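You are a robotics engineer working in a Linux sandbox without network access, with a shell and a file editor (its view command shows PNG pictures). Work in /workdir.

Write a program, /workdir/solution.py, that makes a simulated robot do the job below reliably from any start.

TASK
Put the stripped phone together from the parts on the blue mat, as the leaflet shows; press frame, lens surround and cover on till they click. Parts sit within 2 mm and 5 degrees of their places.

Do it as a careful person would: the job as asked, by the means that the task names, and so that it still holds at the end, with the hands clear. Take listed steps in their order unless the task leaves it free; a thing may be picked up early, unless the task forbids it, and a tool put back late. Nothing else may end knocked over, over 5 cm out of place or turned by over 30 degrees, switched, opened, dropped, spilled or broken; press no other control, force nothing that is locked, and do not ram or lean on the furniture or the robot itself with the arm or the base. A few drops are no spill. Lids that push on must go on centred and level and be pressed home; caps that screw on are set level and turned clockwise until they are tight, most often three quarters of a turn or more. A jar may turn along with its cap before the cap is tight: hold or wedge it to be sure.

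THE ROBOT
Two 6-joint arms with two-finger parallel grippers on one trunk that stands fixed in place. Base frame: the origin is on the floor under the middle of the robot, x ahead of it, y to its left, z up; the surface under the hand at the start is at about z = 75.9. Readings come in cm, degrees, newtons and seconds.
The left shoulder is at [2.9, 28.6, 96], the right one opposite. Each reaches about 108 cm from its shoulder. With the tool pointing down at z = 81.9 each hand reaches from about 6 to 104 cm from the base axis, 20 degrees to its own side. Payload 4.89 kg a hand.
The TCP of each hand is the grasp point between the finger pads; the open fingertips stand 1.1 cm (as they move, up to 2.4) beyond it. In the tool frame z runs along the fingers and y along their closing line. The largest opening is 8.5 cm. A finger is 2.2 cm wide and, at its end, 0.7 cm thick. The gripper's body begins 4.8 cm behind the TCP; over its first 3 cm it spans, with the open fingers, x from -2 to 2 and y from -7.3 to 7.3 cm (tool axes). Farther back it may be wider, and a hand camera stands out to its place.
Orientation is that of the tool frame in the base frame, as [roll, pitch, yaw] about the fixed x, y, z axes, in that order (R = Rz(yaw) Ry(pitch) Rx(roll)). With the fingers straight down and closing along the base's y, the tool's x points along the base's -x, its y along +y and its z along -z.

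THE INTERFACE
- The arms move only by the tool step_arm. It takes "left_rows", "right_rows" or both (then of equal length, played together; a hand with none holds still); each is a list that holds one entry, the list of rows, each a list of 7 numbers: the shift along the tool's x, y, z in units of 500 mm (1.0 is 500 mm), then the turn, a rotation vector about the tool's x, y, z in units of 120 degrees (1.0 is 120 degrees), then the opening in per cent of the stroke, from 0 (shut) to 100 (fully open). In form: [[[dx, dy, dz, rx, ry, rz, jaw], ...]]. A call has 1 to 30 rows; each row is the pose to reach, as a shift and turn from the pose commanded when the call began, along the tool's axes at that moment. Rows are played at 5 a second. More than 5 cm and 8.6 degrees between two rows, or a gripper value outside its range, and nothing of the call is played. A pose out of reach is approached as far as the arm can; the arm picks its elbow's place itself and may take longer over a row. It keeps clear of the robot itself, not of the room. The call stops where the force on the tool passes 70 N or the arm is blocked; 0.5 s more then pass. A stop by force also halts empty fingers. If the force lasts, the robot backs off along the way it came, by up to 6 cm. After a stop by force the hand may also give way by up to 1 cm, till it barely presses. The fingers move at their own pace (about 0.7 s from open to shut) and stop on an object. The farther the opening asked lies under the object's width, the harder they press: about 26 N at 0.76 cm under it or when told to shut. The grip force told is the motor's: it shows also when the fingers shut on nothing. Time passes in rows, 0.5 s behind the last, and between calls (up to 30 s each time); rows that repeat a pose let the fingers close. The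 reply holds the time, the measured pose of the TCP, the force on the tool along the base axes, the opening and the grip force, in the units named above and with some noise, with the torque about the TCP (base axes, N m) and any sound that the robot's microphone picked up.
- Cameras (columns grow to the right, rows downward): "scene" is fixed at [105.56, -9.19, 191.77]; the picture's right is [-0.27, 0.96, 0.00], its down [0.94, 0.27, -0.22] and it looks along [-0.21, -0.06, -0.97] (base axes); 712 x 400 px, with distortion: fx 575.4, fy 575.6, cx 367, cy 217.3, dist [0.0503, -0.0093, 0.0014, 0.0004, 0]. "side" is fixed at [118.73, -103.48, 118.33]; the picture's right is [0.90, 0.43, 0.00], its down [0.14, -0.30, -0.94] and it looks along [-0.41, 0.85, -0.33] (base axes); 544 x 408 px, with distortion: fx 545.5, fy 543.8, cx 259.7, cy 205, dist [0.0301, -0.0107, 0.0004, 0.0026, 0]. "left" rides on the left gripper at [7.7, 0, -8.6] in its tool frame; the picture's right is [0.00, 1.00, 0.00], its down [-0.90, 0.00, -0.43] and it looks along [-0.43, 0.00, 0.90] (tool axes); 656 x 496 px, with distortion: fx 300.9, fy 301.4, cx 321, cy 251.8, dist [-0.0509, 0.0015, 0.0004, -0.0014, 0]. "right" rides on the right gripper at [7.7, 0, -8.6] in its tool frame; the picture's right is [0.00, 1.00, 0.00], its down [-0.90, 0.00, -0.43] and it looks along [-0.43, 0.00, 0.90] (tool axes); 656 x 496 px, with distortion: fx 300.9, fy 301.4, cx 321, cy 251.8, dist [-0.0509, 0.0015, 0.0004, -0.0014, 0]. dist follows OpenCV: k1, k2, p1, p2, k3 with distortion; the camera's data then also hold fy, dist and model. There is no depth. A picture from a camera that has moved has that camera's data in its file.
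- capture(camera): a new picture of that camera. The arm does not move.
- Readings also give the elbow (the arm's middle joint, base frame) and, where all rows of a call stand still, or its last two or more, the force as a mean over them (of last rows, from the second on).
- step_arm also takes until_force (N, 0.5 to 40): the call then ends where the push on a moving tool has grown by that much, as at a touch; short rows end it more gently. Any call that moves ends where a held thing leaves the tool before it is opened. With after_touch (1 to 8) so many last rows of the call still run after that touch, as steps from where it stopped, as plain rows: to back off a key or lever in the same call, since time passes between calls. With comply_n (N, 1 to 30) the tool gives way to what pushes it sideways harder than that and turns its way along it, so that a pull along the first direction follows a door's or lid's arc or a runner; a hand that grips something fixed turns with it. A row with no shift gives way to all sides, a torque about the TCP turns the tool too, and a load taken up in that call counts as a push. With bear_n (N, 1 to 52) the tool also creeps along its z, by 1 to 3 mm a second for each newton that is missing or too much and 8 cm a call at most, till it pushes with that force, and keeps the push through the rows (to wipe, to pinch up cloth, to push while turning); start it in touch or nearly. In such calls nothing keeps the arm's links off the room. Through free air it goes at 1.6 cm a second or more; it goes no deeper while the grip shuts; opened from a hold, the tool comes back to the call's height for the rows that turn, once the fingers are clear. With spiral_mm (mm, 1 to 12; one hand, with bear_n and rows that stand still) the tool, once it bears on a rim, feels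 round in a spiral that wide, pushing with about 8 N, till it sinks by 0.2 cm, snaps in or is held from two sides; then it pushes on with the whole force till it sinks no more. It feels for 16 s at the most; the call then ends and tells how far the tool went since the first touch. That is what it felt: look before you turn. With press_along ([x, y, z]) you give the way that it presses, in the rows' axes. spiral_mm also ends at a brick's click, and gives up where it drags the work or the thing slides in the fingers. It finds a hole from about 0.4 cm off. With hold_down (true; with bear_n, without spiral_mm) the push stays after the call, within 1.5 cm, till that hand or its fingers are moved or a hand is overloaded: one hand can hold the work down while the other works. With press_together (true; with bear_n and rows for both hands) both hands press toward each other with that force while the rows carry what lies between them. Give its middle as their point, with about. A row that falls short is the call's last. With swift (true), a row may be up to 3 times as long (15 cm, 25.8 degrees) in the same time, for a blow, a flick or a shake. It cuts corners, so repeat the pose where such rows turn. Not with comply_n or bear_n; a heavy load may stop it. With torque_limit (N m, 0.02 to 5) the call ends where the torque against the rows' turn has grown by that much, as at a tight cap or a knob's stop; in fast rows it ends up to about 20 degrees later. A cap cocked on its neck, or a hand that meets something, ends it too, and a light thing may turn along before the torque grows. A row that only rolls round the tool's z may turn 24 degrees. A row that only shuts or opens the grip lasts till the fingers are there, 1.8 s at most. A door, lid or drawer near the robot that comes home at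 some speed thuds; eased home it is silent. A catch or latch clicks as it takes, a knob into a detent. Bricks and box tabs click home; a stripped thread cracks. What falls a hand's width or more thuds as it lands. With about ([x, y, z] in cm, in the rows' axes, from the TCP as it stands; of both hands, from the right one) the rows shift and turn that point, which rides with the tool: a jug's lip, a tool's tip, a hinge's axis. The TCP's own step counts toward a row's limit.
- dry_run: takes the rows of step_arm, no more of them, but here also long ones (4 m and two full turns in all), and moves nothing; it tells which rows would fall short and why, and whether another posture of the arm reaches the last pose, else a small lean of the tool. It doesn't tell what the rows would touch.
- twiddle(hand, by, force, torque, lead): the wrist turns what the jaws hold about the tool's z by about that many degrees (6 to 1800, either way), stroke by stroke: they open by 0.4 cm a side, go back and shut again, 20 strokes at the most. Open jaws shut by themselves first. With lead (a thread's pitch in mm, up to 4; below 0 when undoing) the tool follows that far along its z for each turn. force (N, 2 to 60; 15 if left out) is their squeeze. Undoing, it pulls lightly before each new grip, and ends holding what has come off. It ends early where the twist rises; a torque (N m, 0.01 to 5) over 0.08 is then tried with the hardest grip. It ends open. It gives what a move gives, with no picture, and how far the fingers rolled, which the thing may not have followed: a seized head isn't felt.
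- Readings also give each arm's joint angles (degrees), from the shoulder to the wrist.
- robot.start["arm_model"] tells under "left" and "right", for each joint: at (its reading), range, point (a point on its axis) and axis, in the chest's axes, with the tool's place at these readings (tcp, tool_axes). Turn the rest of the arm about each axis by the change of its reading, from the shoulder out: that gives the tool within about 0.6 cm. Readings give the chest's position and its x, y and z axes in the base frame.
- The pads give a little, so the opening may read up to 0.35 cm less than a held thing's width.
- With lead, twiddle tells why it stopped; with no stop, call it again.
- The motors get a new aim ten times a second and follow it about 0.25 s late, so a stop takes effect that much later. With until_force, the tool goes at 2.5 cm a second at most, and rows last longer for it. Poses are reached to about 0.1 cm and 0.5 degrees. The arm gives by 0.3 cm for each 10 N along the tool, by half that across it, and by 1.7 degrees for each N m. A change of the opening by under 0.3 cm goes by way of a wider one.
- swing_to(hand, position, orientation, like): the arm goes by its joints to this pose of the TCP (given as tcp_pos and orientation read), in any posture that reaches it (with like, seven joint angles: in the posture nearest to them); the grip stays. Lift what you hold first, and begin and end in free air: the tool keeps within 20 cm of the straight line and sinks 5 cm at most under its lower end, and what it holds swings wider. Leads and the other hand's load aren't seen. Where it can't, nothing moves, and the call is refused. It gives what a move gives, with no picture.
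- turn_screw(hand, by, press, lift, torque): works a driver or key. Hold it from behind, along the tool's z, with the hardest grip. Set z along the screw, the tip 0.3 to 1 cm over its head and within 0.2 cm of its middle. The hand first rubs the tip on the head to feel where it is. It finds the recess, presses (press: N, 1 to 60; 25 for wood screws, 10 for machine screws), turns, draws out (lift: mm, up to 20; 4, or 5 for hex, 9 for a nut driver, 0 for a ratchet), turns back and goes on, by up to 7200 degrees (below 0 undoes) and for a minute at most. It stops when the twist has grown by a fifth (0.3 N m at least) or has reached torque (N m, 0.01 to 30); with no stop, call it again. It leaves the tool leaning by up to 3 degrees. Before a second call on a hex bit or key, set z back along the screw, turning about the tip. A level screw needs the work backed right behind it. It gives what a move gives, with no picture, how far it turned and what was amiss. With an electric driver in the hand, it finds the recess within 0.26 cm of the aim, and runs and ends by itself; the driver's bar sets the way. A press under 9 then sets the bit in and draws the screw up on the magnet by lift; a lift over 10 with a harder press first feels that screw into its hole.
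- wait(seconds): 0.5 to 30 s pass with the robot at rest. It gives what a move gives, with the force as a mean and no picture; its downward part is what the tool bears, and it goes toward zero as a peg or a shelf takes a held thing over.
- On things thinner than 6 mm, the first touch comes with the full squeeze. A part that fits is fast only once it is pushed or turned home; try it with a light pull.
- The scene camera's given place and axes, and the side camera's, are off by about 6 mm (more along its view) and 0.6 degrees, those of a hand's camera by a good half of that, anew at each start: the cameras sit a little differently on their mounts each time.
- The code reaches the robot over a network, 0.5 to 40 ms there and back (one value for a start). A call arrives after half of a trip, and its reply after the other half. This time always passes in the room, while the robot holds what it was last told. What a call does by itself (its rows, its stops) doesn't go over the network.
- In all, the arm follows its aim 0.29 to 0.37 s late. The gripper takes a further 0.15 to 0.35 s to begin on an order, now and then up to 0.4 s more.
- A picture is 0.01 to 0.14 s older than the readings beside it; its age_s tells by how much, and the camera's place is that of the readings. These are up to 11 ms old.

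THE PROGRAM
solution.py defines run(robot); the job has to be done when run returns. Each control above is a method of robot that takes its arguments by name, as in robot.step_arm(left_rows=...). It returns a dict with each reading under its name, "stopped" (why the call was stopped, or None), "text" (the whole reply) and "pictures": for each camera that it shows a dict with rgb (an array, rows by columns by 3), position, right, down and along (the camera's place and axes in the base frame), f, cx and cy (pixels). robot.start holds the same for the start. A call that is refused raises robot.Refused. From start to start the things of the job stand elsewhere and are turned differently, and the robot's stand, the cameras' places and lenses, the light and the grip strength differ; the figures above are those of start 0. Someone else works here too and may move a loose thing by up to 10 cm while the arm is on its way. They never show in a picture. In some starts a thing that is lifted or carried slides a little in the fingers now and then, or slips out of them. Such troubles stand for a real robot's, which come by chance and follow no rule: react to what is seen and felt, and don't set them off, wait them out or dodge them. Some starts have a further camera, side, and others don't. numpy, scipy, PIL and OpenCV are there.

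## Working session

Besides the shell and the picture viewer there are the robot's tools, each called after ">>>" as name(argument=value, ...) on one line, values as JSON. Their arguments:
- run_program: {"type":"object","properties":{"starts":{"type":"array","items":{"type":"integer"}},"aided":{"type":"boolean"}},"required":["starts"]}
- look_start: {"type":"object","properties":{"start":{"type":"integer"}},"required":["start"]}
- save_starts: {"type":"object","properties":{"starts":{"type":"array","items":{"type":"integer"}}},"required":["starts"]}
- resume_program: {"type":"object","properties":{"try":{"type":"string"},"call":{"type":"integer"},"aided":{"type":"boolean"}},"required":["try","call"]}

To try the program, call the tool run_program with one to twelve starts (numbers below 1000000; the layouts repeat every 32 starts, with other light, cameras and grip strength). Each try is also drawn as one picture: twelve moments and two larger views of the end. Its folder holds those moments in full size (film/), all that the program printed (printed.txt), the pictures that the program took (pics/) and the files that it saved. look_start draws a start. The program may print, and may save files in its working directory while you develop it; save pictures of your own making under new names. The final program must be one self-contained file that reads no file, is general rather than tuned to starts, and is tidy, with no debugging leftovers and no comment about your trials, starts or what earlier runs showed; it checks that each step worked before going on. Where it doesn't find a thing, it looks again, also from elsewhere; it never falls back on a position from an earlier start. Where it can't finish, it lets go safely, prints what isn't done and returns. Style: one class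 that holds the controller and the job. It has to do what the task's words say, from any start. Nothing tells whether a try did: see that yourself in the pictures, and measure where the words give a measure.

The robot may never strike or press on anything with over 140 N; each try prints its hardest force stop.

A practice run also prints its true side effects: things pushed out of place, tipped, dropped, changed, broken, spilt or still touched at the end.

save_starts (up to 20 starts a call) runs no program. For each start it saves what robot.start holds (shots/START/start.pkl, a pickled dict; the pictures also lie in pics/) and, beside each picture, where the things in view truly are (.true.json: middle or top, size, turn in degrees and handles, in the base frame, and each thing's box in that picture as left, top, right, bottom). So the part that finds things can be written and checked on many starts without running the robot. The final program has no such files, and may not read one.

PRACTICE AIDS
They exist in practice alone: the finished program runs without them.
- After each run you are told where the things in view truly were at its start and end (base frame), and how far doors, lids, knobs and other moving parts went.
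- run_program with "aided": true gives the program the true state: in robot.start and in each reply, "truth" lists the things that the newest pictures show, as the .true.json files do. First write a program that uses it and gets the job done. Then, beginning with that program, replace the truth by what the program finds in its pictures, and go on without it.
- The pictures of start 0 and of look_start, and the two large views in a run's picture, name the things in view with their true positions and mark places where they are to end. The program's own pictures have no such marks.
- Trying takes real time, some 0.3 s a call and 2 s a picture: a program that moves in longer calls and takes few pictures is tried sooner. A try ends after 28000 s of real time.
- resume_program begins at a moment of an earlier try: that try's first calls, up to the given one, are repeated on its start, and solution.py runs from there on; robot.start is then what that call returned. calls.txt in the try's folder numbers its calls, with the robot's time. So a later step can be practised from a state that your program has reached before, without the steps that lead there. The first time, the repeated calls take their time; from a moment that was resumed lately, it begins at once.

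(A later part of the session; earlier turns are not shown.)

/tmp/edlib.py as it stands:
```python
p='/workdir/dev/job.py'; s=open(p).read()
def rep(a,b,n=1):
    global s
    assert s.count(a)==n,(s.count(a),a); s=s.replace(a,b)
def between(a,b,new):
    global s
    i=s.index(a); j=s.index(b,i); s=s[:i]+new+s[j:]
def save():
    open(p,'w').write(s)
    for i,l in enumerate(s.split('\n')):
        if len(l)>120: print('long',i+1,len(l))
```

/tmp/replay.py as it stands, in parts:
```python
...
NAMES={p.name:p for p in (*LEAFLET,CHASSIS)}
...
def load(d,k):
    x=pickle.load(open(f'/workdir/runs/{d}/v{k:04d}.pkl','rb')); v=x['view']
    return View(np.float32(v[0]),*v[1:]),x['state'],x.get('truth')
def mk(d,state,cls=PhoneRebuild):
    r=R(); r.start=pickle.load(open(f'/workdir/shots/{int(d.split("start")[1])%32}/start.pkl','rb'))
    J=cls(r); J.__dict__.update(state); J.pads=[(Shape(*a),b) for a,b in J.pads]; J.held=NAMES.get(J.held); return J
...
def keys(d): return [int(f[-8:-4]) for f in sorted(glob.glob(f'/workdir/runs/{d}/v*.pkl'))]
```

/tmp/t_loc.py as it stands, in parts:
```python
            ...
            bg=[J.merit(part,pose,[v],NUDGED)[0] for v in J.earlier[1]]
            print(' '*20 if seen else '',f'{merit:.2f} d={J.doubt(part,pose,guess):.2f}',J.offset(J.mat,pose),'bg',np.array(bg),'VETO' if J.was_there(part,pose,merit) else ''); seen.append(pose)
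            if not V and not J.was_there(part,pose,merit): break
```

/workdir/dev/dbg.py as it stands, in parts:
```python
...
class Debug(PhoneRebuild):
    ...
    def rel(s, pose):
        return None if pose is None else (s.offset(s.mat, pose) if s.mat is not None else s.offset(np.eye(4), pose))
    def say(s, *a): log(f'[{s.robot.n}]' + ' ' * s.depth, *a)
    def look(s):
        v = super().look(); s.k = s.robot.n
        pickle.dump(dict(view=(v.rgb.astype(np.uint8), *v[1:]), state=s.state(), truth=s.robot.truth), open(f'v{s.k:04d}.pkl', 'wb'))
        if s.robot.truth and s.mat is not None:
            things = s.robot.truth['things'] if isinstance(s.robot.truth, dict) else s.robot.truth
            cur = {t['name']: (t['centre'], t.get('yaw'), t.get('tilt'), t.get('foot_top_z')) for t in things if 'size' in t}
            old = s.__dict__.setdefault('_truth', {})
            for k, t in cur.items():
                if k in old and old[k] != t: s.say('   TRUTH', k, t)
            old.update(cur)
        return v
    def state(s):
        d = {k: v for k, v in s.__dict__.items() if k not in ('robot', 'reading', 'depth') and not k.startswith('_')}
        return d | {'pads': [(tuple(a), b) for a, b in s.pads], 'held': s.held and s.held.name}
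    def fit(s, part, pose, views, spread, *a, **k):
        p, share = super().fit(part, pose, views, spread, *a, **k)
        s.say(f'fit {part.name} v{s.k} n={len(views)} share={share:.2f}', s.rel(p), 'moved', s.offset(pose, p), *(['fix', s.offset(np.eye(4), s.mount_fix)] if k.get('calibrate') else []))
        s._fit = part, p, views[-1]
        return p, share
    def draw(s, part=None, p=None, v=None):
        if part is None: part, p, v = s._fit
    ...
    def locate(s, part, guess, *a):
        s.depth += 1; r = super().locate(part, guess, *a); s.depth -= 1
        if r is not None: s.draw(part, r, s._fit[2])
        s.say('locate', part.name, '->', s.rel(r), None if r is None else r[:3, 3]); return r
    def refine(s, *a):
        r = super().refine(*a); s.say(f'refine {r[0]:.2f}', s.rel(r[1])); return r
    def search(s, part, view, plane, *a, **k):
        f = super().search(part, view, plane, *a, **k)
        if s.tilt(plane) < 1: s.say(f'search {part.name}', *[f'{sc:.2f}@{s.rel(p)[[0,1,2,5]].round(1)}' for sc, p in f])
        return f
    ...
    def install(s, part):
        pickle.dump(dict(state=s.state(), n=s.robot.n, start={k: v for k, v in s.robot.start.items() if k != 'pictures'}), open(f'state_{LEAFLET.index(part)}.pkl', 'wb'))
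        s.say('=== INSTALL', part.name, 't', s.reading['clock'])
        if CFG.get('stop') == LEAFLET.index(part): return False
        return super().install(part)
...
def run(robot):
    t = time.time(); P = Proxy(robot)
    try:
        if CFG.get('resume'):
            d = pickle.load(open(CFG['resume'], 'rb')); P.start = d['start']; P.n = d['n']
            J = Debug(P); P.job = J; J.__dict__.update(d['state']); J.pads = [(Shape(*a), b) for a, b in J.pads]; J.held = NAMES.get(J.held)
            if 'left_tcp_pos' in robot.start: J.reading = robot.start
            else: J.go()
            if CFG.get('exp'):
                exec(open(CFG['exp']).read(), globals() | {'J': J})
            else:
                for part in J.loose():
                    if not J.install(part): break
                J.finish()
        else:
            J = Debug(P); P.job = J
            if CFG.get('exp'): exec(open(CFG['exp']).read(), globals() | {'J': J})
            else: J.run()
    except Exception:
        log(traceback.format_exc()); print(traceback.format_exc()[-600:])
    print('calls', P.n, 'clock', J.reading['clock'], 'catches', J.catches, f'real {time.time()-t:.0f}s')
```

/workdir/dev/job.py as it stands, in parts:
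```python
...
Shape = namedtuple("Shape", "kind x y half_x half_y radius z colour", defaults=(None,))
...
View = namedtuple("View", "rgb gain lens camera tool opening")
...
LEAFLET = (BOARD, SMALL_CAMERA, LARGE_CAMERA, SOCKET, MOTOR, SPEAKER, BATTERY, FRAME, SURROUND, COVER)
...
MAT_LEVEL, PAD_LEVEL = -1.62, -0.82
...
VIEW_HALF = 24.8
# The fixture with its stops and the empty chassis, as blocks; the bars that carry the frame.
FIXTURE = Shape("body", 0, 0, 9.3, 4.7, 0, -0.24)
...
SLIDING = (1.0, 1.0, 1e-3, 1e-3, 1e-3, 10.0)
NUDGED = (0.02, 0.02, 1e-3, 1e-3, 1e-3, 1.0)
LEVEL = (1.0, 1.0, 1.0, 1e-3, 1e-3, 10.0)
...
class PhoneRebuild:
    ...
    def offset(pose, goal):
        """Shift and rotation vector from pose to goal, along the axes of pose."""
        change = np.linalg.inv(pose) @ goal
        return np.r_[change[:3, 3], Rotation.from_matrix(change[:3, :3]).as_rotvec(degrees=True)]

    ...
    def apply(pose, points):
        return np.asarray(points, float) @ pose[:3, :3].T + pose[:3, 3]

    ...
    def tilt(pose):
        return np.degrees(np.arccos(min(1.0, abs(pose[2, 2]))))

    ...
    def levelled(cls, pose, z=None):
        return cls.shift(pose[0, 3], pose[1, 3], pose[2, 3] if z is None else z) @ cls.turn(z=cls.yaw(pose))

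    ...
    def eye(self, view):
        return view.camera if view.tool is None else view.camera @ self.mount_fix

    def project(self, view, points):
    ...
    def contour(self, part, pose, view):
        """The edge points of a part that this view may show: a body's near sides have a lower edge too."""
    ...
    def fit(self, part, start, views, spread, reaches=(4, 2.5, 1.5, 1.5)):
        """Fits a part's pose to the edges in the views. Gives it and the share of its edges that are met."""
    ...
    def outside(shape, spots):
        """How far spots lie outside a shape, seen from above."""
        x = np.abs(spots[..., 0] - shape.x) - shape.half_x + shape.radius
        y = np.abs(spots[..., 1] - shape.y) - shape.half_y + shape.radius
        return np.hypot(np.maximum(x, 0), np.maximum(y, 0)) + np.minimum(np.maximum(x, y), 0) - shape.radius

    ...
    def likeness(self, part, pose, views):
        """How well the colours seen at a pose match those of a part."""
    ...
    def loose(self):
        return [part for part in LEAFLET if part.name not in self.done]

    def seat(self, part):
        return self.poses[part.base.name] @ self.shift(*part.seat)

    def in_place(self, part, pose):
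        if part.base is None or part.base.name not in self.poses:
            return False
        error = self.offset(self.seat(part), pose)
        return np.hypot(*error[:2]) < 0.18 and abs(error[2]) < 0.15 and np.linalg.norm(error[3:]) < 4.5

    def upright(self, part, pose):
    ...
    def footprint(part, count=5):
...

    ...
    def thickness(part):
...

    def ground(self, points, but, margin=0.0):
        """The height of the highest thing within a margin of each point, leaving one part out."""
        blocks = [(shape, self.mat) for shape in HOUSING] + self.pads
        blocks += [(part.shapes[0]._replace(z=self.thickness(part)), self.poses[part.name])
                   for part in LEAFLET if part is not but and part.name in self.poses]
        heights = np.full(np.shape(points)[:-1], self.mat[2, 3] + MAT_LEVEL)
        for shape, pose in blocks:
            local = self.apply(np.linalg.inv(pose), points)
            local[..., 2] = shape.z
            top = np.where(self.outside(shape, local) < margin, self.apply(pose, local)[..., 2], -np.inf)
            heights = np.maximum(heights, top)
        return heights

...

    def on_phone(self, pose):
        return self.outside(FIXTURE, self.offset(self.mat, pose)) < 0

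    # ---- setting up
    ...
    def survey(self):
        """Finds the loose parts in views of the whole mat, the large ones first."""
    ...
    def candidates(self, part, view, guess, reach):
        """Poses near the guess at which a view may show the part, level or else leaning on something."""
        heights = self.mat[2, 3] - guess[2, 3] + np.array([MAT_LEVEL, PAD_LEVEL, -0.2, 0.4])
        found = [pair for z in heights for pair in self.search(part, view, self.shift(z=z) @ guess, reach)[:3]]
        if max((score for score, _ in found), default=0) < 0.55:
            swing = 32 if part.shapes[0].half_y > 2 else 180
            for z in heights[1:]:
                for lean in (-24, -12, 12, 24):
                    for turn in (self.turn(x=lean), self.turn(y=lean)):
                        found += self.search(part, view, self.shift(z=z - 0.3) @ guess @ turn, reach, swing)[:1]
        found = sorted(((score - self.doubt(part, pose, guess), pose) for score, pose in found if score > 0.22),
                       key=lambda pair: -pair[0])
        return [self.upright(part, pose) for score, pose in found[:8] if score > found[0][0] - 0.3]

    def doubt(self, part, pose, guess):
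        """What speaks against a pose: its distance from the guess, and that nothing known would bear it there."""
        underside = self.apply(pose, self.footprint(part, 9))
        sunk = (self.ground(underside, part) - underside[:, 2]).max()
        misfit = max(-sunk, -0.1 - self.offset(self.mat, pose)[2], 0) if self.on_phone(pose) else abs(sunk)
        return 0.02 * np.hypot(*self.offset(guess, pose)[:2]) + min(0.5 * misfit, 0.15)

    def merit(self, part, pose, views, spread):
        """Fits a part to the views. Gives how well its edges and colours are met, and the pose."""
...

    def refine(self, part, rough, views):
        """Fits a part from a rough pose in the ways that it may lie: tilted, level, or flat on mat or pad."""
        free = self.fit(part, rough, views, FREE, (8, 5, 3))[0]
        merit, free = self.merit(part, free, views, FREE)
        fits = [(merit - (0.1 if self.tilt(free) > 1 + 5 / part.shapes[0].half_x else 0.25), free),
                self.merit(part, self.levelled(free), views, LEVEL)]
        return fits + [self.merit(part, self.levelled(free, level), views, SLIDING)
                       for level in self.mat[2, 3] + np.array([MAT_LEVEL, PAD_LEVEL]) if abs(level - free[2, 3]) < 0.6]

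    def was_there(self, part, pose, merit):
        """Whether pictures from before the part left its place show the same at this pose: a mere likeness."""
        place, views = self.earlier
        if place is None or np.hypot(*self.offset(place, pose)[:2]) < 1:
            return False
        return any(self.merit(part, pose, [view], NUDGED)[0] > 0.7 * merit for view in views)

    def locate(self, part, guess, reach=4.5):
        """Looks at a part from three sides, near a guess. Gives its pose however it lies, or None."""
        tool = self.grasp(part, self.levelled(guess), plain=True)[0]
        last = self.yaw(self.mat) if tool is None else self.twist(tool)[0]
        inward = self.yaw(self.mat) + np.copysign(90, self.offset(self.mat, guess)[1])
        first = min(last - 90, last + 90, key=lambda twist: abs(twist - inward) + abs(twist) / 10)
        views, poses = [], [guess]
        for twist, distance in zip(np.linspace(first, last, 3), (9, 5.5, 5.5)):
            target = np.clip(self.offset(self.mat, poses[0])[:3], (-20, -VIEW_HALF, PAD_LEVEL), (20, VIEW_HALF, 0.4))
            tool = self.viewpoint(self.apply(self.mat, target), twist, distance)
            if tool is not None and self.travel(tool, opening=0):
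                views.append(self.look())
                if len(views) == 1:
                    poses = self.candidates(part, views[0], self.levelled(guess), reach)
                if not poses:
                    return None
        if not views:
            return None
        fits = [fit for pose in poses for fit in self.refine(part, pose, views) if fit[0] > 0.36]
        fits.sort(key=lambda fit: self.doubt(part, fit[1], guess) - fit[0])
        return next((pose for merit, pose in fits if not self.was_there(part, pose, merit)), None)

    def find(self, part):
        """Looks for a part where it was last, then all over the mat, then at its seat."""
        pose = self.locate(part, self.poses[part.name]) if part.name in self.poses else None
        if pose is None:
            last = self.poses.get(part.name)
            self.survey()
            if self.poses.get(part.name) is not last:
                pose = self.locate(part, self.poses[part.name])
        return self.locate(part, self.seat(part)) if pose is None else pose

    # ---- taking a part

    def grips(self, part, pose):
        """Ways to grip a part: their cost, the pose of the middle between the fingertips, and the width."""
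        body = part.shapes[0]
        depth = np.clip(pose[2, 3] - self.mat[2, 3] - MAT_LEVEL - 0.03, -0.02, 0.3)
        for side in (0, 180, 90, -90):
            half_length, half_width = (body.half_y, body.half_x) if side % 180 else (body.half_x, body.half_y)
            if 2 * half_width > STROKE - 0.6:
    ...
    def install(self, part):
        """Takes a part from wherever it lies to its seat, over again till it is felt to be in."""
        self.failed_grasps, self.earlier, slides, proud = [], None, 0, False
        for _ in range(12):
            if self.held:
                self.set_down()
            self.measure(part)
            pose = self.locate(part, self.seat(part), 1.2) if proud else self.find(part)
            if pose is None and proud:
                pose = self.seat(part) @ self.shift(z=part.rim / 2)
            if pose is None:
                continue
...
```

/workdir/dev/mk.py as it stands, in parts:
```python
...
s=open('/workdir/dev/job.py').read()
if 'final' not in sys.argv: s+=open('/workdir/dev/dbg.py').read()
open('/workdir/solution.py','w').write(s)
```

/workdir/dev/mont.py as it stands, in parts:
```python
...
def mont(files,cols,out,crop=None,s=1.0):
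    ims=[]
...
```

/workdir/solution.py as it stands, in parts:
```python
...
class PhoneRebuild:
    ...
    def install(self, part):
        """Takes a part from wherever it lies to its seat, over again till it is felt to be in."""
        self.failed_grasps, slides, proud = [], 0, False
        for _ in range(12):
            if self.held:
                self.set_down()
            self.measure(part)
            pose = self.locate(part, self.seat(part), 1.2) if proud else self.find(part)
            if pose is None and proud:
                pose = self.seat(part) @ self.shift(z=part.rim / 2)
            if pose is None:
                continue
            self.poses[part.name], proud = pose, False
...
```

```bash
cd /tmp; cat > ed5.py <<'EOF'
exec(open('/tmp/edlib.py').read())
between("# The fixture with its stops","BARS = ",'''# As blocks: the fixture with its stops and the floor of the chassis; the ribs; the bars that carry the frame.
FIXTURE = Shape("body", 0, 0, 9.3, 4.7, 0, -0.24)
SOLID = (FIXTURE, Shape("body", 0, 0, 9.3, 1.8, 0, -0.01), Shape("body", 0, 0, 8.2, 3.8, 0, 0),
         *(Shape("body", x, y, 0.7, 0.5, 0, 0.16) for x in (-6.1, 6.1) for y in (-4.2, 4.2)))
RIBS = tuple(Shape("body", x, y, half_x, half_y, 0, 0.3) for x, y, half_x, half_y in (
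    (5.7, 0, 2.25, 3.56), (-6.55, 0, 1.4, 3.56), (0, 3.28, 7.9, 0.3), (0, -3.28, 7.9, 0.3)))
''')
between("    def ground(self","        heights = np.full",'''    def ground(self, points, but, margin=0.0):
        """The height of the highest thing within a margin of each point, leaving one part out."""
        blocks = [(shape, self.mat) for shape in SOLID + RIBS] + self.pads
        blocks += [(part.shapes[0]._replace(z=self.thickness(part)), self.poses[part.name])
                   for part in LEAFLET if part is not but and part.name in self.poses]
        return self.highest(blocks, points, margin)

    def highest(self, blocks, points, margin=0.0):
''')
rep('''    def on_phone(self, pose):
        return self.outside(FIXTURE, self.offset(self.mat, pose)) < 0
''','''    def on_phone(self, pose, margin=0.0):
        return self.outside(FIXTURE, self.offset(self.mat, pose)) < margin

    def near_seat(self, part, pose):
        error = self.offset(self.seat(part), pose)
        return np.hypot(*error[:2]) < 0.5 + part.shapes[0].half_y / 4 and abs(error[5]) < 10
''')
rep('''        found = sorted(((score - self.doubt(part, pose, guess), pose) for score, pose in found if score > 0.22),
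                       key=lambda pair: -pair[0])
''','''        found = [(score - self.doubt(part, pose, guess), pose) for score, pose in found
                 if score > 0.22 and (self.on_phone(guess, 2.5) or not self.on_phone(pose))]
        found.sort(key=lambda pair: -pair[0])
''')
rep("        misfit = max(-sunk, -0.1 - self.offset(self.mat, pose)[2], 0) if self.on_phone(pose) else abs(sunk)\n","        misfit = max(-sunk, 0) if self.on_phone(pose) else abs(sunk)\n")
between("    def was_there(self","    def locate(",'''    def mistaken(self, part, pose, merit):
        """Whether a find is something else: it is stuck in the fixture, or was there before the part left its place."""
        underside = self.apply(pose, self.footprint(part) * 0.7)
        sunk = (self.highest([(shape, self.mat) for shape in SOLID], underside) - underside[:, 2]).max()
        if self.on_phone(pose) and part.shapes[0].half_x < 1.5 and sunk > 0.12:
            return True
        place, views = self.earlier
        return (place is not None and np.hypot(*self.offset(place, pose)[:2]) > 1
                and any(self.merit(part, pose, [view], NUDGED)[0] > 0.7 * merit for view in views))

''')
rep("self.was_there(","self.mistaken(")
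between("    def find(self","    # ---- taking a part",'''    def find(self, part):
        """Looks for a part where it was last, then all over the mat, then on the phone if it has been carried."""
        last = self.poses.get(part.name)
        pose = None if last is None else self.locate(part, last)
        if pose is None:
            self.survey()
            if self.poses.get(part.name) is not last:
                pose = self.locate(part, self.poses[part.name])
        if pose is None and self.hold is not None:
            pose = self.locate(part, self.mat, 9) if not self.near_seat(part, last) else last
        return pose

''')
rep('''        self.failed_grasps, self.earlier, slides, proud = [], None, 0, False
''','''        self.failed_grasps, slides, proud = [], 0, False
        self.earlier = self.hold = None
''')
rep('''            error = self.offset(self.seat(part), pose)
            if np.hypot(*error[:2]) < 0.5 + part.shapes[0].half_y / 4 and abs(error[5]) < 10 and slides < 2:
''','''            if self.near_seat(part, pose) and slides < 2:
''')
save()
EOF
python3 ed5.py; sed -i 's/was_there/mistaken/g' t_loc.py
time python3 t_loc.py '.' $(cd /workdir/runs; ls -d 019_* | grep -v start25) > loc019.txt 2>&1 ; cut -c1-170 loc019.txt | sed -E 's/ +/ /g; s/guess \[[^]]*\]//; s/bg \[[^]]*\]//' 
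```

```text
start0 34 logic boa  true [7.8, -13.0, -0.7] (0.0, 0) 0.75 d=0.00 [ 7.8 -13. -0.82 -0. -0. -0.13]  
start0 68 small cam  true [8.5, -25.8, -0.7] (0.0, 0) 0.94 d=0.01 [ 8.49 -25.78 -0.83 -0. -0. -0.46]  
start0 92 small cam  true [4.5, -8.0, -1.5] (-2.0, 0) 0.89 d=0.03 [ 4.44 -7.93 -1.55 -0. -0. -1.95]  
start0 131 large cam  true [8.5, -20.8, -0.7] (0.0, 0) 0.92 d=0.01 [ 8.48 -20.79 -0.83 -0. -0. 0.11]  
start0 154 large cam  true [4.0, -8.0, -1.5] (0.0, 0) 0.88 d=0.00 [ 4.02 -8.01 -1.62 -0. -0. 0.47]  
start0 194 socket bo  true [2.5, -20.8, -0.7] (0.0, 0) 0.67 d=0.02 [ 2.48 -20.8 -0.78 -0. -0. 0.04]  
start0 227 vibration  true [-4.5, -26.3, -0.7] (0.0, 0) 0.92 d=0.00 [ -4.51 -26.27 -0.82 -0. -0. 1.03]  
start0 265 loudspeak  true [2.5, -26.3, -0.7] (0.0, 0) 0.95 d=0.01 [ 2.48 -26.29 -0.83 -0. -0. -0.26]  
start0 290 loudspeak  true [-0.5, -19.1, -1.5] (1.0, 0) 0.89 d=0.02 [ -0.47 -19.04 -1.58 -0. -0. 1.2 ]  
start0 304 loudspeak  true [-0.0, -25.8, -1.5] (-6.0, 0) none
start0 316 loudspeak  true [-0.0, -25.8, -1.5] (-6.0, 0) 0.98 d=0.01 [ -0.06 -25.79 -1.61 -0. -0. -5.78]  
start0 341 loudspeak  true [-9.5, -9.0, -1.5] (-6.0, 0) 0.85 d=0.00 [-9.46 -8.98 -1.62 -0. -0. -5.86]  
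start0 374 battery  true [-2.5, -12.5, -0.7] (0.0, 0) 0.91 d=0.01 [ -2.51 -12.51 -0.8 -0. -0. -0.13]  
start0 419 inner fra  true [-0.0, 12.8, -0.6] (0.0, 0) 0.80 d=0.15 [ 0.05 12.81 -0.82 -0. -0. 0.01]  
start0 437 inner fra  true [0.1, 1.5, 0.3] (0.0, 5) 0.81 d=0.02 [ 0.07 1.47 0.09 -5.72 0.25 0.12]  
start0 474 lens surr  true [-4.5, -20.8, -0.7] (0.0, 0) 0.83 d=0.00 [ -4.48 -20.8 -0.82 -0. -0. 0.13]  
start0 515 cover  true [1.8, 24.3, -0.8] (0.0, 0) 0.97 d=0.00 [ 1.8 24.31 -0.82 -0. -0. -0.02]  
start10 35 logic boa  true [7.8, -13.0, -0.6] (0.0, 0) 0.79 d=0.01 [ 7.8 -13.01 -0.8 -0. 0. 0. ]  
start10 58 logic boa  true [-10.0, -10.0, -1.4] (0.0, 0) 0.66 d=0.00 [-10.03 -10.02 -1.62 -0. 0. 0.18]  
start10 99 small cam  true [8.5, -25.8, -0.6] (0.0, 0) 0.98 d=0.00 [ 8.48 -25.8 -0.82 -0. 0. 0.46]  
start10 126 small cam  true [4.0, -8.0, -1.4] (0.0, 0) 1.06 d=0.00 [ 3.99 -7.97 -1.62 -0. 0. 0.21]  
start10 160 large cam  true [8.5, -20.8, -0.6] (0.0, 0) 0.88 d=0.02 [ 8.48 -20.79 -0.79 -0. 0. 0.45]  
start10 186 large cam  true [4.1, -8.0, -1.4] (0.0, 0) 0.94 d=0.00 [ 4.1 -7.96 -1.62 -0. 0. 0.31]  
start10 225 socket bo  true [2.5, -20.8, -0.6] (0.0, 0) 0.75 d=0.04 [ 2.5 -20.8 -0.75 -0. 0. -0.19]  
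start10 251 socket bo  true [-10.1, -9.0, -1.4] (0.0, 0) 0.77 d=0.01 [-10.05 -8.97 -1.63 -0. 0. -0.13]  
start10 293 vibration  true [-4.5, -26.3, -0.6] (0.0, 0) 0.99 d=0.00 [ -4.53 -26.31 -0.82 -0. 0. 0.38]  
start10 318 vibration  true [-9.6, -12.0, -1.4] (0.0, 0) 1.15 d=0.00 [ -9.57 -11.98 -1.62 -0. 0. 0.05]  
start10 355 loudspeak  true [2.5, -26.3, -0.6] (0.0, 0) 0.99 d=0.00 [ 2.48 -26.3 -0.82 -0. 0. -0.33]  
start10 382 loudspeak  true [-10.0, -9.0, -1.4] (1.0, 0) 0.86 d=0.04 [-9.99 -9.01 -1.55 -0. 0. 0.99]  
start10 425 battery  true [-2.5, -12.5, -0.6] (0.0, 0) 0.92 d=0.00 [ -2.51 -12.5 -0.82 -0. 0. -0.02]  
start10 455 inner fra  true [0.0, 12.8, -0.5] (0.0, 0) 0.82 d=0.15 [ 0. 12.81 -0.82 -0. 0. -0.07]  
start10 494 lens surr  true [-4.5, -20.8, -0.6] (0.0, 0) 0.80 d=0.01 [ -4.5 -20.78 -0.81 -0. 0. 0.13]  
start10 520 lens surr  true [9.4, 9.0, -1.4] (0.0, 0) 0.82 d=0.00 [ 9.45 9.03 -1.62 -0. 0. -0.04]  
start10 553 cover  true [1.8, 24.3, -0.7] (0.0, 0) 0.92 d=0.00 [ 1.82 24.3 -0.82 -0. 0. -0.02]  
start13 39 logic boa  true [7.8, -12.9, -0.6] (0.0, 0) 0.68 d=0.00 [ 7.79 -13.01 -0.82 0. -0. 0.03]  
start13 70 small cam  true [8.5, -25.7, -0.6] (0.0, 0) 0.96 d=0.00 [ 8.46 -25.79 -0.82 0. -0. -0.12]  
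start13 102 large cam  true [8.5, -20.7, -0.6] (0.0, 0) 0.89 d=0.00 [ 8.49 -20.81 -0.83 0. -0. -0.05]  
start13 138 socket bo  true [2.5, -20.7, -0.6] (0.0, 0) 0.72 d=0.00 [ 2.48 -20.81 -0.82 0. -0. 0.01]  
start13 171 vibration  true [-4.5, -26.2, -0.6] (0.0, 0) 0.91 d=0.01 [ -4.53 -26.31 -0.84 0. -0. -0.46]  
start13 204 loudspeak  true [2.5, -26.2, -0.6] (0.0, 0) 1.01 d=0.00 [ 2.47 -26.3 -0.82 0. -0. -0.08]  
start13 245 battery  true [-2.5, -12.4, -0.6] (0.0, 0) 0.82 d=0.00 [ -2.52 -12.49 -0.82 0. -0. -0.1 ]  
start13 278 inner fra  true [-0.0, 12.9, -0.5] (0.0, 0) 0.79 d=0.15 [ 0.03 12.79 -0.86 0. -0. -0.05]  
start13 319 lens surr  true [-4.5, -20.7, -0.6] (0.0, 0) 0.85 d=0.01 [ -4.51 -20.8 -0.83 0. -0. 0.17]  
start13 365 cover  true [1.8, 24.4, -0.7] (0.0, 0) 0.93 d=0.00 [ 1.86 24.3 -0.82 0. -0. -0.01]  
start14 34 logic boa  true [7.8, -13.0, -0.6] (0.0, 0) 0.71 d=0.00 [ 7.81 -13.01 -0.82 -0. 0. 0.17]  
start14 57 logic boa  true [-9.9, -10.0, -1.4] (0.0, 0) 0.65 d=0.00 [ -9.95 -10.05 -1.62 -0. 0. 0.34]  
start14 95 small cam  true [8.5, -25.8, -0.6] (0.0, 0) 0.82 d=0.00 [ 8.51 -25.78 -0.82 -0. 0. -0.46]  
start14 120 small cam  true [4.5, -7.9, -1.4] (-1.0, 0) 0.81 d=0.00 [ 4.55 -7.93 -1.62 -0. 0. -0.98]  
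start14 138 small cam  true [4.6, -7.9, -1.4] (-1.0, 0) 0.99 d=0.09 [ 4.55 -7.91 -1.62 -0. 0. -1.27]  
start14 169 large cam  true [8.5, -20.8, -0.6] (0.0, 0) 0.62 d=0.00 [ 8.52 -20.8 -0.82 -0. 0. 0.2 ]  
start14 181 large cam  true [8.5, -20.8, -0.6] (0.0, 0) 0.68 d=0.00 [ 8.51 -20.78 -0.82 -0. 0. -0.41]  
start14 188 large cam  true [8.5, -20.8, -0.6] (0.0, 0) 0.52 d=0.00 [ 6.57 2. -0.14 4.97 17.1 3.13]  VETO
start14 202 socket bo  true [2.5, -20.8, -0.6] (0.0, 0) 0.72 d=0.00 [ 2.52 -20.8 -0.82 -0. 0. -0.04]  
start14 225 socket bo  true [-9.5, -9.0, -1.4] (0.0, 0) 0.68 d=0.01 [-9.48 -8.98 -1.6 -0. 0. 0.38]  
start14 260 vibration  true [-4.5, -26.3, -0.6] (0.0, 0) 0.67 d=0.11 [ -4.42 -26.41 -0.86 -13.25 -7.72 -0.64]  
start14 294 loudspeak  true [2.5, -26.3, -0.6] (0.0, 0) 0.94 d=0.00 [ 2.52 -26.28 -0.82 -0. 0. -0.54]  
start14 318 loudspeak  true [-9.5, -8.9, -1.4] (0.0, 0) 0.84 d=0.00 [-9.5 -8.9 -1.62 -0. 0. 0.28]  
start14 359 battery  true [-2.5, -12.5, -0.6] (0.0, 0) 0.88 d=0.00 [ -2.5 -12.5 -0.82 -0. 0. -0.05]  
start14 442 inner fra  true [0.0, 12.8, -0.5] (0.0, 0) 0.74 d=0.15 [-0.01 12.81 -0.82 -0. 0. -0.03]  
start14 473 lens surr  true [-4.5, -20.8, -0.6] (0.0, 0) 0.79 d=0.00 [ -4.48 -20.81 -0.82 -0. 0. 0.17]  
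start14 505 cover  true [1.8, 24.3, -0.7] (0.0, 0) 0.89 d=0.00 [ 1.79 24.29 -0.82 -0. 0. -0.06]  
start19 35 logic boa  true [7.7, -12.9, -0.6] (0.0, 0) 0.64 d=0.02 [ 7.71 -12.9 -0.85 -0. -0. 0.08]  
start19 68 small cam  true [8.4, -25.7, -0.6] (0.0, 0) 0.94 d=0.01 [ 8.38 -25.69 -0.83 -0. -0. -0.04]  
start19 91 small cam  true [4.6, -7.9, -1.4] (1.0, 0) 0.93 d=0.00 [ 4.58 -7.88 -1.62 -0. -0. 1.13]  
start19 108 small cam  true [4.6, -8.3, -1.4] (3.0, 0) 0.86 d=0.01 [ 4.61 -8.28 -1.62 -0. -0. 2.76]  
start19 126 small cam  true [4.6, -8.3, -1.4] (3.0, 0) 0.87 d=0.00 [ 4.61 -8.27 -1.62 -0. -0. 4.11]  
start19 149 small cam  true [9.7, -6.6, -1.4] (-9.0, 0) none
start19 168 small cam  true [9.7, -6.6, -1.4] (-9.0, 0) 0.95 d=0.01 [ 6.09 -3.86 -0.26 29.11 -8.05 3.9 ]  VETO
start19 186 small cam  true [9.6, -6.5, -1.4] (-8.0, 0) 0.77 d=0.07 [ 8.55 -1.17 -0.24 -8.28 22.36 -3.68]  VETO
 0.68 d=0.02 [ 6.14 -3.81 -0.35 26.66 -3. 2.54]  VETO
 0.57 d=0.11 [ 8.59 1.6 -0.48 -0. -0. 0.01]  VETO
start19 202 small cam  true [9.6, -6.5, -1.4] (-8.0, 0) 0.65 d=0.00 [ 8.69 -1.26 -0.53 -10.98 13.38 -3.15]  VETO
 0.65 d=0.06 [ 8.59 1.64 -0.43 -0. -0. 0.19]  VETO
 0.53 d=0.08 [ 6.31 2.07 -0.19 -0. -0. 1.12]  VETO
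start19 232 small cam  true [9.6, -6.5, -1.4] (-8.0, 0) 0.97 d=0.02 [ 9.58 -6.45 -1.62 -0. -0. -8.82]  
start19 251 small cam  true [9.6, -6.5, -1.4] (-8.0, 0) 0.90 d=0.01 [ 9.59 -6.45 -1.62 -0. -0. -7.72]  
start19 272 small cam  true [9.6, -6.5, -1.4] (-8.0, 0) 0.92 d=0.02 [ 9.58 -6.47 -1.65 -0. -0. -8.93]  
start19 303 small cam  true [9.6, -6.5, -1.4] (-8.0, 0) 0.90 d=0.02 [ 9.58 -6.48 -1.62 -0. -0. -7.72]  
start2 36 logic boa  true [7.8, -13.0, -0.6] (0.0, 0) 0.73 d=0.01 [ 7.89 -12.96 -0.8 0. -0. 0.05]  
start2 60 logic boa  true [-9.6, -10.0, -1.4] (0.0, 0) 0.60 d=0.00 [-9.55 -9.98 -1.62 0. -0. 0.05]  
start2 112 small cam  true [8.5, -25.8, -0.6] (0.0, 0) 0.92 d=0.00 [ 8.62 -25.76 -0.82 0. -0. 1. ]  
start2 137 small cam  true [4.5, -8.0, -1.4] (1.0, 0) 1.08 d=0.00 [ 4.56 -7.96 -1.62 0. -0. 0.76]  
start2 170 large cam  true [8.5, -20.8, -0.6] (0.0, 0) 0.76 d=0.00 [ 8.6 -20.73 -0.82 0. -0. -0.45]  
start2 183 large cam  true [8.5, -20.8, -0.6] (0.0, 0) 0.77 d=0.00 [ 8.6 -20.74 -0.82 0. -0. -0.19]  
start2 190 large cam  true [8.5, -20.8, -0.6] (0.0, 0) 0.74 d=0.00 [ 6.61 2.02 -0.14 0. -0. -0.12]  VETO
start2 207 socket bo  true [2.5, -20.8, -0.6] (0.0, 0) 0.59 d=0.00 [ 2.6 -20.77 -0.82 0. -0. -0.15]  
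start2 231 socket bo  true [-9.6, -9.1, -1.4] (1.0, 0) 0.76 d=0.00 [-9.46 -9.11 -1.62 0. -0. 0.91]  
start2 267 vibration  true [-4.5, -26.3, -0.6] (0.0, 0) 1.01 d=0.15 [ -4.39 -26.28 -0.82 0. -0. -0.04]  
start2 294 vibration  true [-9.1, -18.1, -1.4] (0.0, 0) 1.00 d=0.00 [ -9.02 -18.06 -1.62 0. -0. 0.01]  
start2 331 loudspeak  true [2.5, -26.3, -0.6] (0.0, 0) 0.98 d=0.01 [ 2.61 -26.26 -0.8 0. -0. -0.66]  
start2 358 loudspeak  true [-9.5, -9.1, -1.4] (-1.0, 0) 0.90 d=0.00 [-9.47 -9.1 -1.62 0. -0. -0.3 ]  
start2 389 battery  true [-2.5, -12.5, -0.6] (0.0, 0) 0.80 d=0.02 [ -2.43 -12.48 -0.78 0. -0. -0. ]  
start2 410 battery  true [-2.5, -12.4, -0.6] (0.0, 0) 0.87 d=0.01 [ -2.43 -12.37 -0.8 -0. -0. 0.32]  
start2 439 inner fra  true [0.0, 12.8, -0.5] (0.0, 0) 0.83 d=0.15 [ 0.02 12.81 -0.83 0. -0. 0.04]  
start2 484 lens surr  true [-4.5, -20.8, -0.6] (0.0, 0) 0.81 d=0.00 [ -4.39 -20.82 -0.82 0. -0. 0.18]  
start2 509 lens surr  true [3.4, -8.2, -1.4] (0.0, 0) 0.86 d=0.00 [ 3.44 -8.13 -1.62 0. -0. 0.14]  
start2 541 cover  true [1.8, 24.3, -0.7] (0.0, 0) 0.90 d=0.00 [ 1.8 24.32 -0.82 -0. -0. -0.01]  
start3 34 logic boa  true [7.7, -12.9, -0.6] (0.0, 0) 0.69 d=0.00 [ 7.74 -13.02 -0.82 -0. 0. 0.03]  
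start3 69 small cam  true [8.4, -25.7, -0.6] (0.0, 0) 0.86 d=0.00 [ 8.41 -25.79 -0.82 -0. 0. -0.33]  
start3 94 small cam  true [4.4, -7.9, -1.4] (0.0, 0) 0.95 d=0.00 [ 4.42 -7.97 -1.62 -0. 0. 0.3 ]  
start3 128 large cam  true [8.4, -20.7, -0.6] (0.0, 0) 0.84 d=0.00 [ 8.42 -20.8 -0.82 -0. 0. -0.34]  
start3 159 large cam  true [4.0, -7.9, -1.4] (0.0, 0) 0.78 d=0.00 [ 4.06 -7.94 -1.62 -0. 0. -0.03]  
start3 171 large cam  true [4.0, -7.9, -1.4] (0.0, 0) 0.77 d=0.01 [ 4.07 -7.96 -1.62 -0. 0. 0.11]  
start3 177 large cam  true [4.0, -7.9, -1.4] (0.0, 0) 0.65 d=0.00 [ 6.7 2.07 -0.35 -0. 0. -0.28]  VETO
start3 195 large cam  true [4.0, -7.9, -1.4] (0.0, 0) 0.65 d=0.00 [ 6.63 2.04 -0.26 -0. 0. -0.07]  VETO
start3 213 large cam  true [4.0, -7.9, -1.4] (0.0, 0) 0.65 d=0.00 [ 6.67 2.05 -0.32 -0. 0. -0.04]  VETO
start3 230 large cam  true [4.0, -7.9, -1.4] (0.0, 0) 0.67 d=0.00 [ 6.68 1.98 -0.38 -0. 0. -0.34]  VETO
start3 246 large cam  true [4.0, -7.9, -1.4] (0.0, 0) 0.58 d=0.00 [ 6.68 2.01 -0.34 -0. 0. -0.41]  VETO
start3 268 large cam  true [4.0, -7.9, -1.4] (0.0, 0) 0.75 d=0.02 [ 4.06 -7.95 -1.64 -0. 0. 0.24]  
start3 280 large cam  true [4.0, -7.9, -1.4] (0.0, 0) 0.74 d=0.01 [ 4.08 -7.95 -1.62 -0. 0. -0.17]  
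start3 286 large cam  true [4.0, -7.9, -1.4] (0.0, 0) 0.54 d=0.00 [ 6.64 1.93 -0.2 -0. 0. 0.02]  VETO
start3 303 large cam  true [4.0, -7.9, -1.4] (0.0, 0) 0.57 d=0.00 [ 6.68 1.93 -0.37 -0. 0. -0.49]  VETO
start3 319 large cam  true [4.0, -7.9, -1.4] (0.0, 0) 0.63 d=0.00 [ 6.64 1.93 -0.15 -0. 0. -0.33]  VETO
start3 342 large cam  true [4.0, -7.9, -1.4] (0.0, 0) 0.76 d=0.01 [ 4.07 -7.96 -1.62 -0. 0. 0.63]  
start3 354 large cam  true [4.0, -7.9, -1.4] (0.0, 0) 0.78 d=0.01 [ 4.07 -7.94 -1.62 -0. 0. 0.01]  
start3 360 large cam  true [4.0, -7.9, -1.4] (0.0, 0) 0.65 d=0.00 [ 6.7 2. -0.31 -0. 0. -0.27]  VETO
start3 376 large cam  true [4.0, -7.9, -1.4] (0.0, 0) 0.63 d=0.00 [ 6.68 1.9 -0.25 -0. 0. -0.25]  VETO
start3 393 large cam  true [4.0, -7.9, -1.4] (0.0, 0) 0.65 d=0.00 [ 6.75 1.92 -0.35 -0. 0. 0.22]  VETO
start7 37 logic boa  true [7.8, -13.0, -0.6] (0.0, 0) 0.67 d=0.01 [ 7.99 -12.84 -0.82 -0. -0. 1.11]  
start7 68 small cam  true [8.5, -25.8, -0.6] (0.0, 0) 1.02 d=0.00 [ 8.89 -25.61 -0.82 -0. -0. 1.76]  
start7 93 small cam  true [4.5, -8.0, -1.4] (-1.0, 0) 1.00 d=0.00 [ 4.61 -7.92 -1.62 -0. -0. -0.22]  
start7 132 large cam  true [8.5, -20.8, -0.6] (0.0, 0) 0.88 d=0.00 [ 8.81 -20.62 -0.82 -0. -0. 0.9 ]  
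start7 173 socket bo  true [2.5, -20.8, -0.6] (0.0, 0) 0.71 d=0.00 [ 2.81 -20.72 -0.82 -0. -0. 0.8 ]  
start7 214 vibration  true [-4.5, -26.3, -0.6] (0.0, 0) 0.94 d=0.00 [ -4.09 -26.33 -0.82 -0. -0. 0.81]  
start7 248 loudspeak  true [2.5, -26.3, -0.6] (0.0, 0) 1.01 d=0.00 [ 2.89 -26.22 -0.82 -0. -0. 1.02]  
start7 282 battery  true [-2.5, -12.5, -0.6] (0.0, 0) 0.88 d=0.02 [ -2.34 -12.51 -0.79 -0. -0. 1.08]  
start7 318 inner fra  true [-0.0, 12.8, -0.5] (0.0, 0) 0.84 d=0.00 [-0.24 12.84 -0.82 -0. -0. 1.13]  
start7 349 lens surr  true [-4.5, -20.8, -0.6] (0.0, 0) 0.83 d=0.00 [ -4.18 -20.85 -0.82 -0. -0. 1.25]  
start7 383 cover  true [1.8, 24.3, -0.7] (0.0, 0) 0.93 d=0.01 [ 1.35 24.36 -0.82 -0. -0. 1.06]  
start9 38 logic boa  true [7.7, -13.0, -0.6] (0.0, 0) 0.72 d=0.00 [ 7.81 -12.99 -0.82 0. 0. -0.07]  
start9 71 small cam  true [8.4, -25.8, -0.6] (0.0, 0) 0.94 d=0.00 [ 8.52 -25.78 -0.82 0. 0. 0.32]  
start9 95 small cam  true [4.4, -8.0, -1.4] (0.0, 0) 0.93 d=0.00 [ 4.52 -7.97 -1.62 0. 0. 0.78]  
start9 132 large cam  true [8.4, -20.8, -0.6] (0.0, 0) 0.81 d=0.00 [ 8.5 -20.78 -0.82 0. 0. -0.31]  
start9 156 large cam  true [3.9, -8.1, -1.4] (-1.0, 0) 0.97 d=0.00 [ 3.97 -8.05 -1.62 0. 0. -0.96]  
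start9 191 socket bo  true [2.4, -20.8, -0.6] (0.0, 0) 0.66 d=0.00 [ 2.55 -20.82 -0.82 0. 0. 0.17]  
start9 231 vibration  true [-4.6, -26.3, -0.6] (0.0, 0) 0.88 d=0.04 [ -4.49 -26.28 -0.74 0. 0. -0.25]  
start9 263 loudspeak  true [2.4, -26.3, -0.6] (0.0, 0) 0.99 d=0.00 [ 2.53 -26.29 -0.82 0. 0. -0.08]  
start9 286 loudspeak  true [-9.6, -9.0, -1.4] (0.0, 0) 0.83 d=0.00 [-9.48 -9.01 -1.62 0. 0. -0.15]  
start9 329 battery  true [-2.6, -12.5, -0.6] (0.0, 0) 0.94 d=0.00 [ -2.48 -12.51 -0.82 0. 0. 0.02]  
start9 377 inner fra  true [-0.1, 12.8, -0.5] (0.0, 0) 0.82 d=0.15 [ 0. 12.82 -0.85 0. 0. 0.03]  
start9 413 lens surr  true [-4.6, -20.8, -0.6] (0.0, 0) 0.82 d=0.00 [ -4.46 -20.81 -0.82 0. 0. 0.14]  
start9 448 cover  true [1.7, 24.3, -0.7] (0.0, 0) 0.93 d=0.01 [ 1.79 24.31 -0.83 0. 0. 0.01]  
real	8m9.873s
user	7m59.342s
sys	0m1.123s
```

```bash
cd /tmp; cat > t_one.py <<'EOF'
from replay import *
import cv2
from mont import mont
d,k,name=sys.argv[1],int(sys.argv[2]),sys.argv[3]
K=keys(d); i=K.index(k); vs=[load(d,q) for q in K[i-2:i+1]]; J=mk(d,vs[0][1]); part=NAMES[name]
import os
if os.path.exists(f'/tmp/cal_{d}.pkl'): J.mount_fix=pickle.load(open(f'/tmp/cal_{d}.pkl','rb'))
views=[v[0] for v in vs]; guess=J.poses[name]
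poses=J.candidates(part,views[0],J.levelled(guess),4.5)
fits=[f for p in poses for f in J.refine(part,p,views)]
fits.sort(key=lambda fit: J.doubt(part, fit[1], guess) - fit[0])
for m,p in fits[:10]: print(f'{m:.2f} d={J.doubt(part,p,guess):.2f} like={J.likeness(part,p,views):.2f}',J.offset(J.mat,p))
flat=next(p for m,p in fits if J.tilt(p)<0.5); ims=[]
for p in (fits[0][1],flat):
  for v in views:
    px=J.project(v,J.apply(p,J.contour(part,p,v)[0])); c=px.mean(0); r=int(np.abs(px-c).max()*1.6); lo=np.maximum((c-r).astype(int),0); z=360/(2*r)
    im=cv2.resize(v.rgb[lo[1]:lo[1]+2*r,lo[0]:lo[0]+2*r,::-1].astype(np.uint8),None,fx=z,fy=z,interpolation=cv2.INTER_CUBIC)
    for q in px: cv2.circle(im,tuple(np.rint(((q-lo+.5)*z-.5)*16).astype(int).tolist()),20,(0,0,255),-1,cv2.LINE_AA,4)
    ims.append(im)
mont(ims,3,'/tmp/one.png')
EOF
python3 t_one.py 019_start14 260 'vibration motor'
```

```text
0.67 d=0.11 like=0.79 [ -4.42 -26.41  -0.86 -13.25  -7.72  -0.64]
0.67 d=0.11 like=0.79 [ -4.42 -26.42  -0.86 -13.88  -7.91  -0.6 ]
0.68 d=0.12 like=0.79 [ -4.4  -26.42  -0.87 -14.36  -9.87  -0.34]
0.55 d=0.00 like=0.81 [ -4.47 -26.33  -0.82  -0.     0.    -0.21]
0.55 d=0.00 like=0.81 [ -4.47 -26.33  -0.82  -0.     0.    -0.2 ]
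0.67 d=0.13 like=0.79 [ -4.4  -26.43  -0.87 -14.85 -10.25  -0.33]
0.54 d=0.00 like=0.81 [ -4.47 -26.33  -0.82  -0.     0.    -0.21]
0.54 d=0.00 like=0.81 [ -4.47 -26.33  -0.82  -0.     0.    -0.23]
0.56 d=0.04 like=0.80 [ -4.52 -26.3   -0.74  -0.     0.    -0.4 ]
0.56 d=0.04 like=0.80 [ -4.52 -26.3   -0.74  -0.     0.    -0.57]
```

View /tmp/one.png

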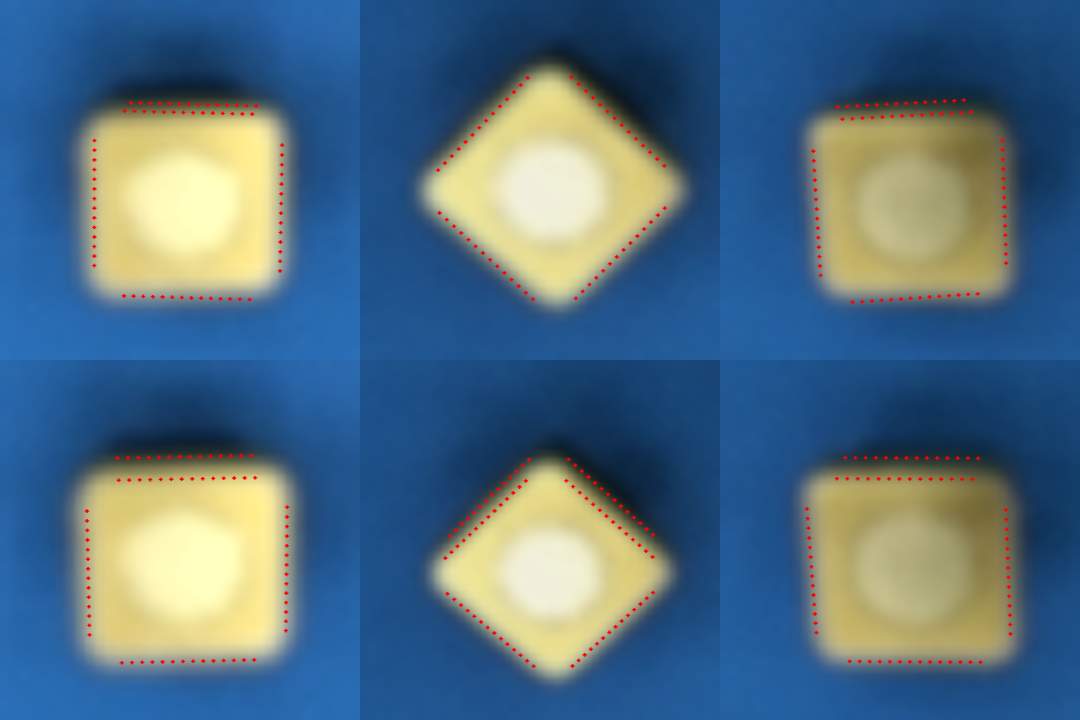

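```bash
cd /tmp; cat > ed6.py <<'EOF'
exec(open('/tmp/edlib.py').read())
rep("underside = self.apply(pose, self.footprint(part, 9))\n        sunk = (self.ground","underside = self.apply(pose, self.footprint(part, 25))\n        sunk = (self.ground")
rep("min(0.5 * misfit, 0.15)","min(misfit, 0.25)")
rep('''        fits = [(merit - (0.1 if self.tilt(free) > 1 + 5 / part.shapes[0].half_x else 0.25), free),
                self.merit(part, self.levelled(free), views, LEVEL)]
''','''        fits = [(merit - (0.1 if self.tilt(free) > 1 + 5 / part.shapes[0].half_x else 0.25), free)]
        merit, level = self.merit(part, self.levelled(free), views, LEVEL)
        fits.append((merit - 0.03, level))
''')
rep('''        return fits + [self.merit(part, self.levelled(free, level), views, SLIDING)
                       for level in self.mat[2, 3] + np.array([MAT_LEVEL, PAD_LEVEL]) if abs(level - free[2, 3]) < 0.6]
''','''        return fits + [self.merit(part, self.levelled(free, z), views, SLIDING)
                       for z in self.mat[2, 3] + np.array([MAT_LEVEL, PAD_LEVEL]) if abs(z - free[2, 3]) < 0.6]
''')
save()
EOF
python3 ed6.py; python3 t_one.py 019_start14 260 'vibration motor' | head -3
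cd /workdir; python3 - <<'EOF'
s=open('dev/dbg.py').read()
s=s.replace("if k not in ('robot', 'reading', 'depth') and","if k not in ('robot', 'reading', 'depth', 'overview', 'earlier') and")
s=s.replace("""        s.say(f'fit {part.name} v{s.k} n={len(views)} share={share:.2f}', s.rel(p), 'moved', s.offset(pose, p), *(['fix', s.offset(np.eye(4), s.mount_fix)] if k.get('calibrate') else []))
        s._fit = part, p, views[-1]
        return p, share
""","""        if not s.quiet: s.say(f'fit {part.name} v{s.k} n={len(views)} share={share:.2f}', s.rel(p), 'moved', s.offset(pose, p))
        s._fit = part, p, views[-1]
        return p, share
    quiet = 0
    def fit_widely(s, part, pose, views, spread):
        s.quiet += 1; p, share = super().fit_widely(part, pose, views, spread); s.quiet -= 1
        s.say(f'fitw {part.name} v{s.k} share={share:.2f}', s.rel(p), 'moved', s.offset(pose, p)); s._fit = part, p, views[-1]
        return p, share
    def reconcile(s, *a):
        r = super().reconcile(*a); s.say('fix', s.offset(np.eye(4), s.mount_fix), 'pose', s.offset(np.eye(4), r)); return r
    def mistaken(s, part, pose, merit):
        s.quiet += 1; r = super().mistaken(part, pose, merit); s.quiet -= 1
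        s.say(f'VETO {merit:.2f}' if r else f'accept {merit:.2f}', s.rel(pose)); return r
""")
s=s.replace("""        r = super().refine(*a); s.say(f'refine {r[0]:.2f}', s.rel(r[1])); return r""",
"""        s.quiet += 1; r = super().refine(*a); s.quiet -= 1; b = max(r, key=lambda f: f[0]); s.say(f'refine {b[0]:.2f}', s.rel(b[1])); return r""")
s=s.replace("if r is not None: s.draw(part, r, s._fit[2])","if r is not None: s.draw(part, r, s._view)")
s=s.replace("v = super().look(); s.k = s.robot.n","v = s._view = super().look(); s.k = s.robot.n")
s=s.replace("for sc, p in f])","for sc, p in f[:3]])")
s=s.replace("pickle.dump(dict(state=s.state(), n=s.robot.n,","pickle.dump(dict(state=s.state(), overview=[(v.rgb.astype(np.uint8), *v[1:]) for v in s.overview], n=s.robot.n,")
s=s.replace("J.held = NAMES.get(J.held)\n","J.held = NAMES.get(J.held)\n            J.overview = [View(np.float32(v[0]), *v[1:]) for v in d.get('overview', [])]\n")
s=s.replace("""                for part in J.loose():
                    if not J.install(part): break
""","""                for part in J.loose():
                    if not J.install(part): break
""")
open('dev/dbg.py','w').write(s)
EOF
cat /tmp/t_grasp.py; df -h /workdir | tail -1; du -sh runs
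```

```text
0.55 d=0.00 like=0.81 [ -4.47 -26.33  -0.82  -0.     0.    -0.21]
0.55 d=0.00 like=0.81 [ -4.47 -26.33  -0.82  -0.     0.    -0.2 ]
0.54 d=0.00 like=0.81 [ -4.47 -26.33  -0.82  -0.     0.    -0.21]
import sys,pickle,numpy as np,time
sys.path.insert(0,'/workdir/dev')
from job import *
from kin import truth
np.set_printoptions(suppress=True, precision=2, linewidth=200)
NM={'logic board':BOARD,'large camera':LARGE_CAMERA,'small camera':SMALL_CAMERA,'socket board':SOCKET,'phone loudspeaker':SPEAKER,'vibration motor':MOTOR,'phone battery':BATTERY,'inner frame':FRAME,'lens surround':SURROUND,'teal phone cover':COVER}
class R: pass
def make(s):
    r=R(); r.start=pickle.load(open(f'/workdir/shots/{s}/start.pkl','rb'))
    J=PhoneRebuild(r); T=truth(s); c=T['phone chassis']
    J.mat=J.poses['chassis']=J.shift(c['centre'][0],c['centre'][1]-0.09,78.14)@J.turn(z=c['yaw']+90)
    for n,p in NM.items():
        if n in T: J.poses[p.name]=J.shift(T[n]['centre'][0],T[n]['centre'][1]-0.09,77.32)@J.turn(z=T[n]['yaw']+90)
    J.pads=[(pad,J.poses[p.name]) for p in LEAFLET if p.name in J.poses for pad in J.pads_of(p)]
    return J,T
if __name__=='__main__':
  for s in map(int,sys.argv[1:]):
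    J,T=make(s); print('start',s,J.mat[:3,3], J.yaw(J.mat))
    for p in LEAFLET:
        if p.name not in J.poses: print('  missing',p.name); continue
        t=time.time(); tool,w,l=J.grasp(p,J.poses[p.name])
        if tool is None: print('  ',p.name,None); continue
        J.held,J.hold=p,np.linalg.inv(tool)@J.poses[p.name]
        J.tool=lambda tool=tool: tool; st=J.seating()
        print(f'   {p.name:16s}',J.offset(J.poses[p.name],tool@DOWN),round(w,2),round(l,2),np.array(J.posture(tool)),'seat' if st is not None else ('spot',J.offset(J.mat,J.free_spot())[:3]), f'{time.time()-t:.2f}s')
        J.held=None; J.poses[p.name]=J.seat(p); J.done.append(p.name)
/dev/vda        252G  5.1G   77G   7% /
3.5G	runs
```

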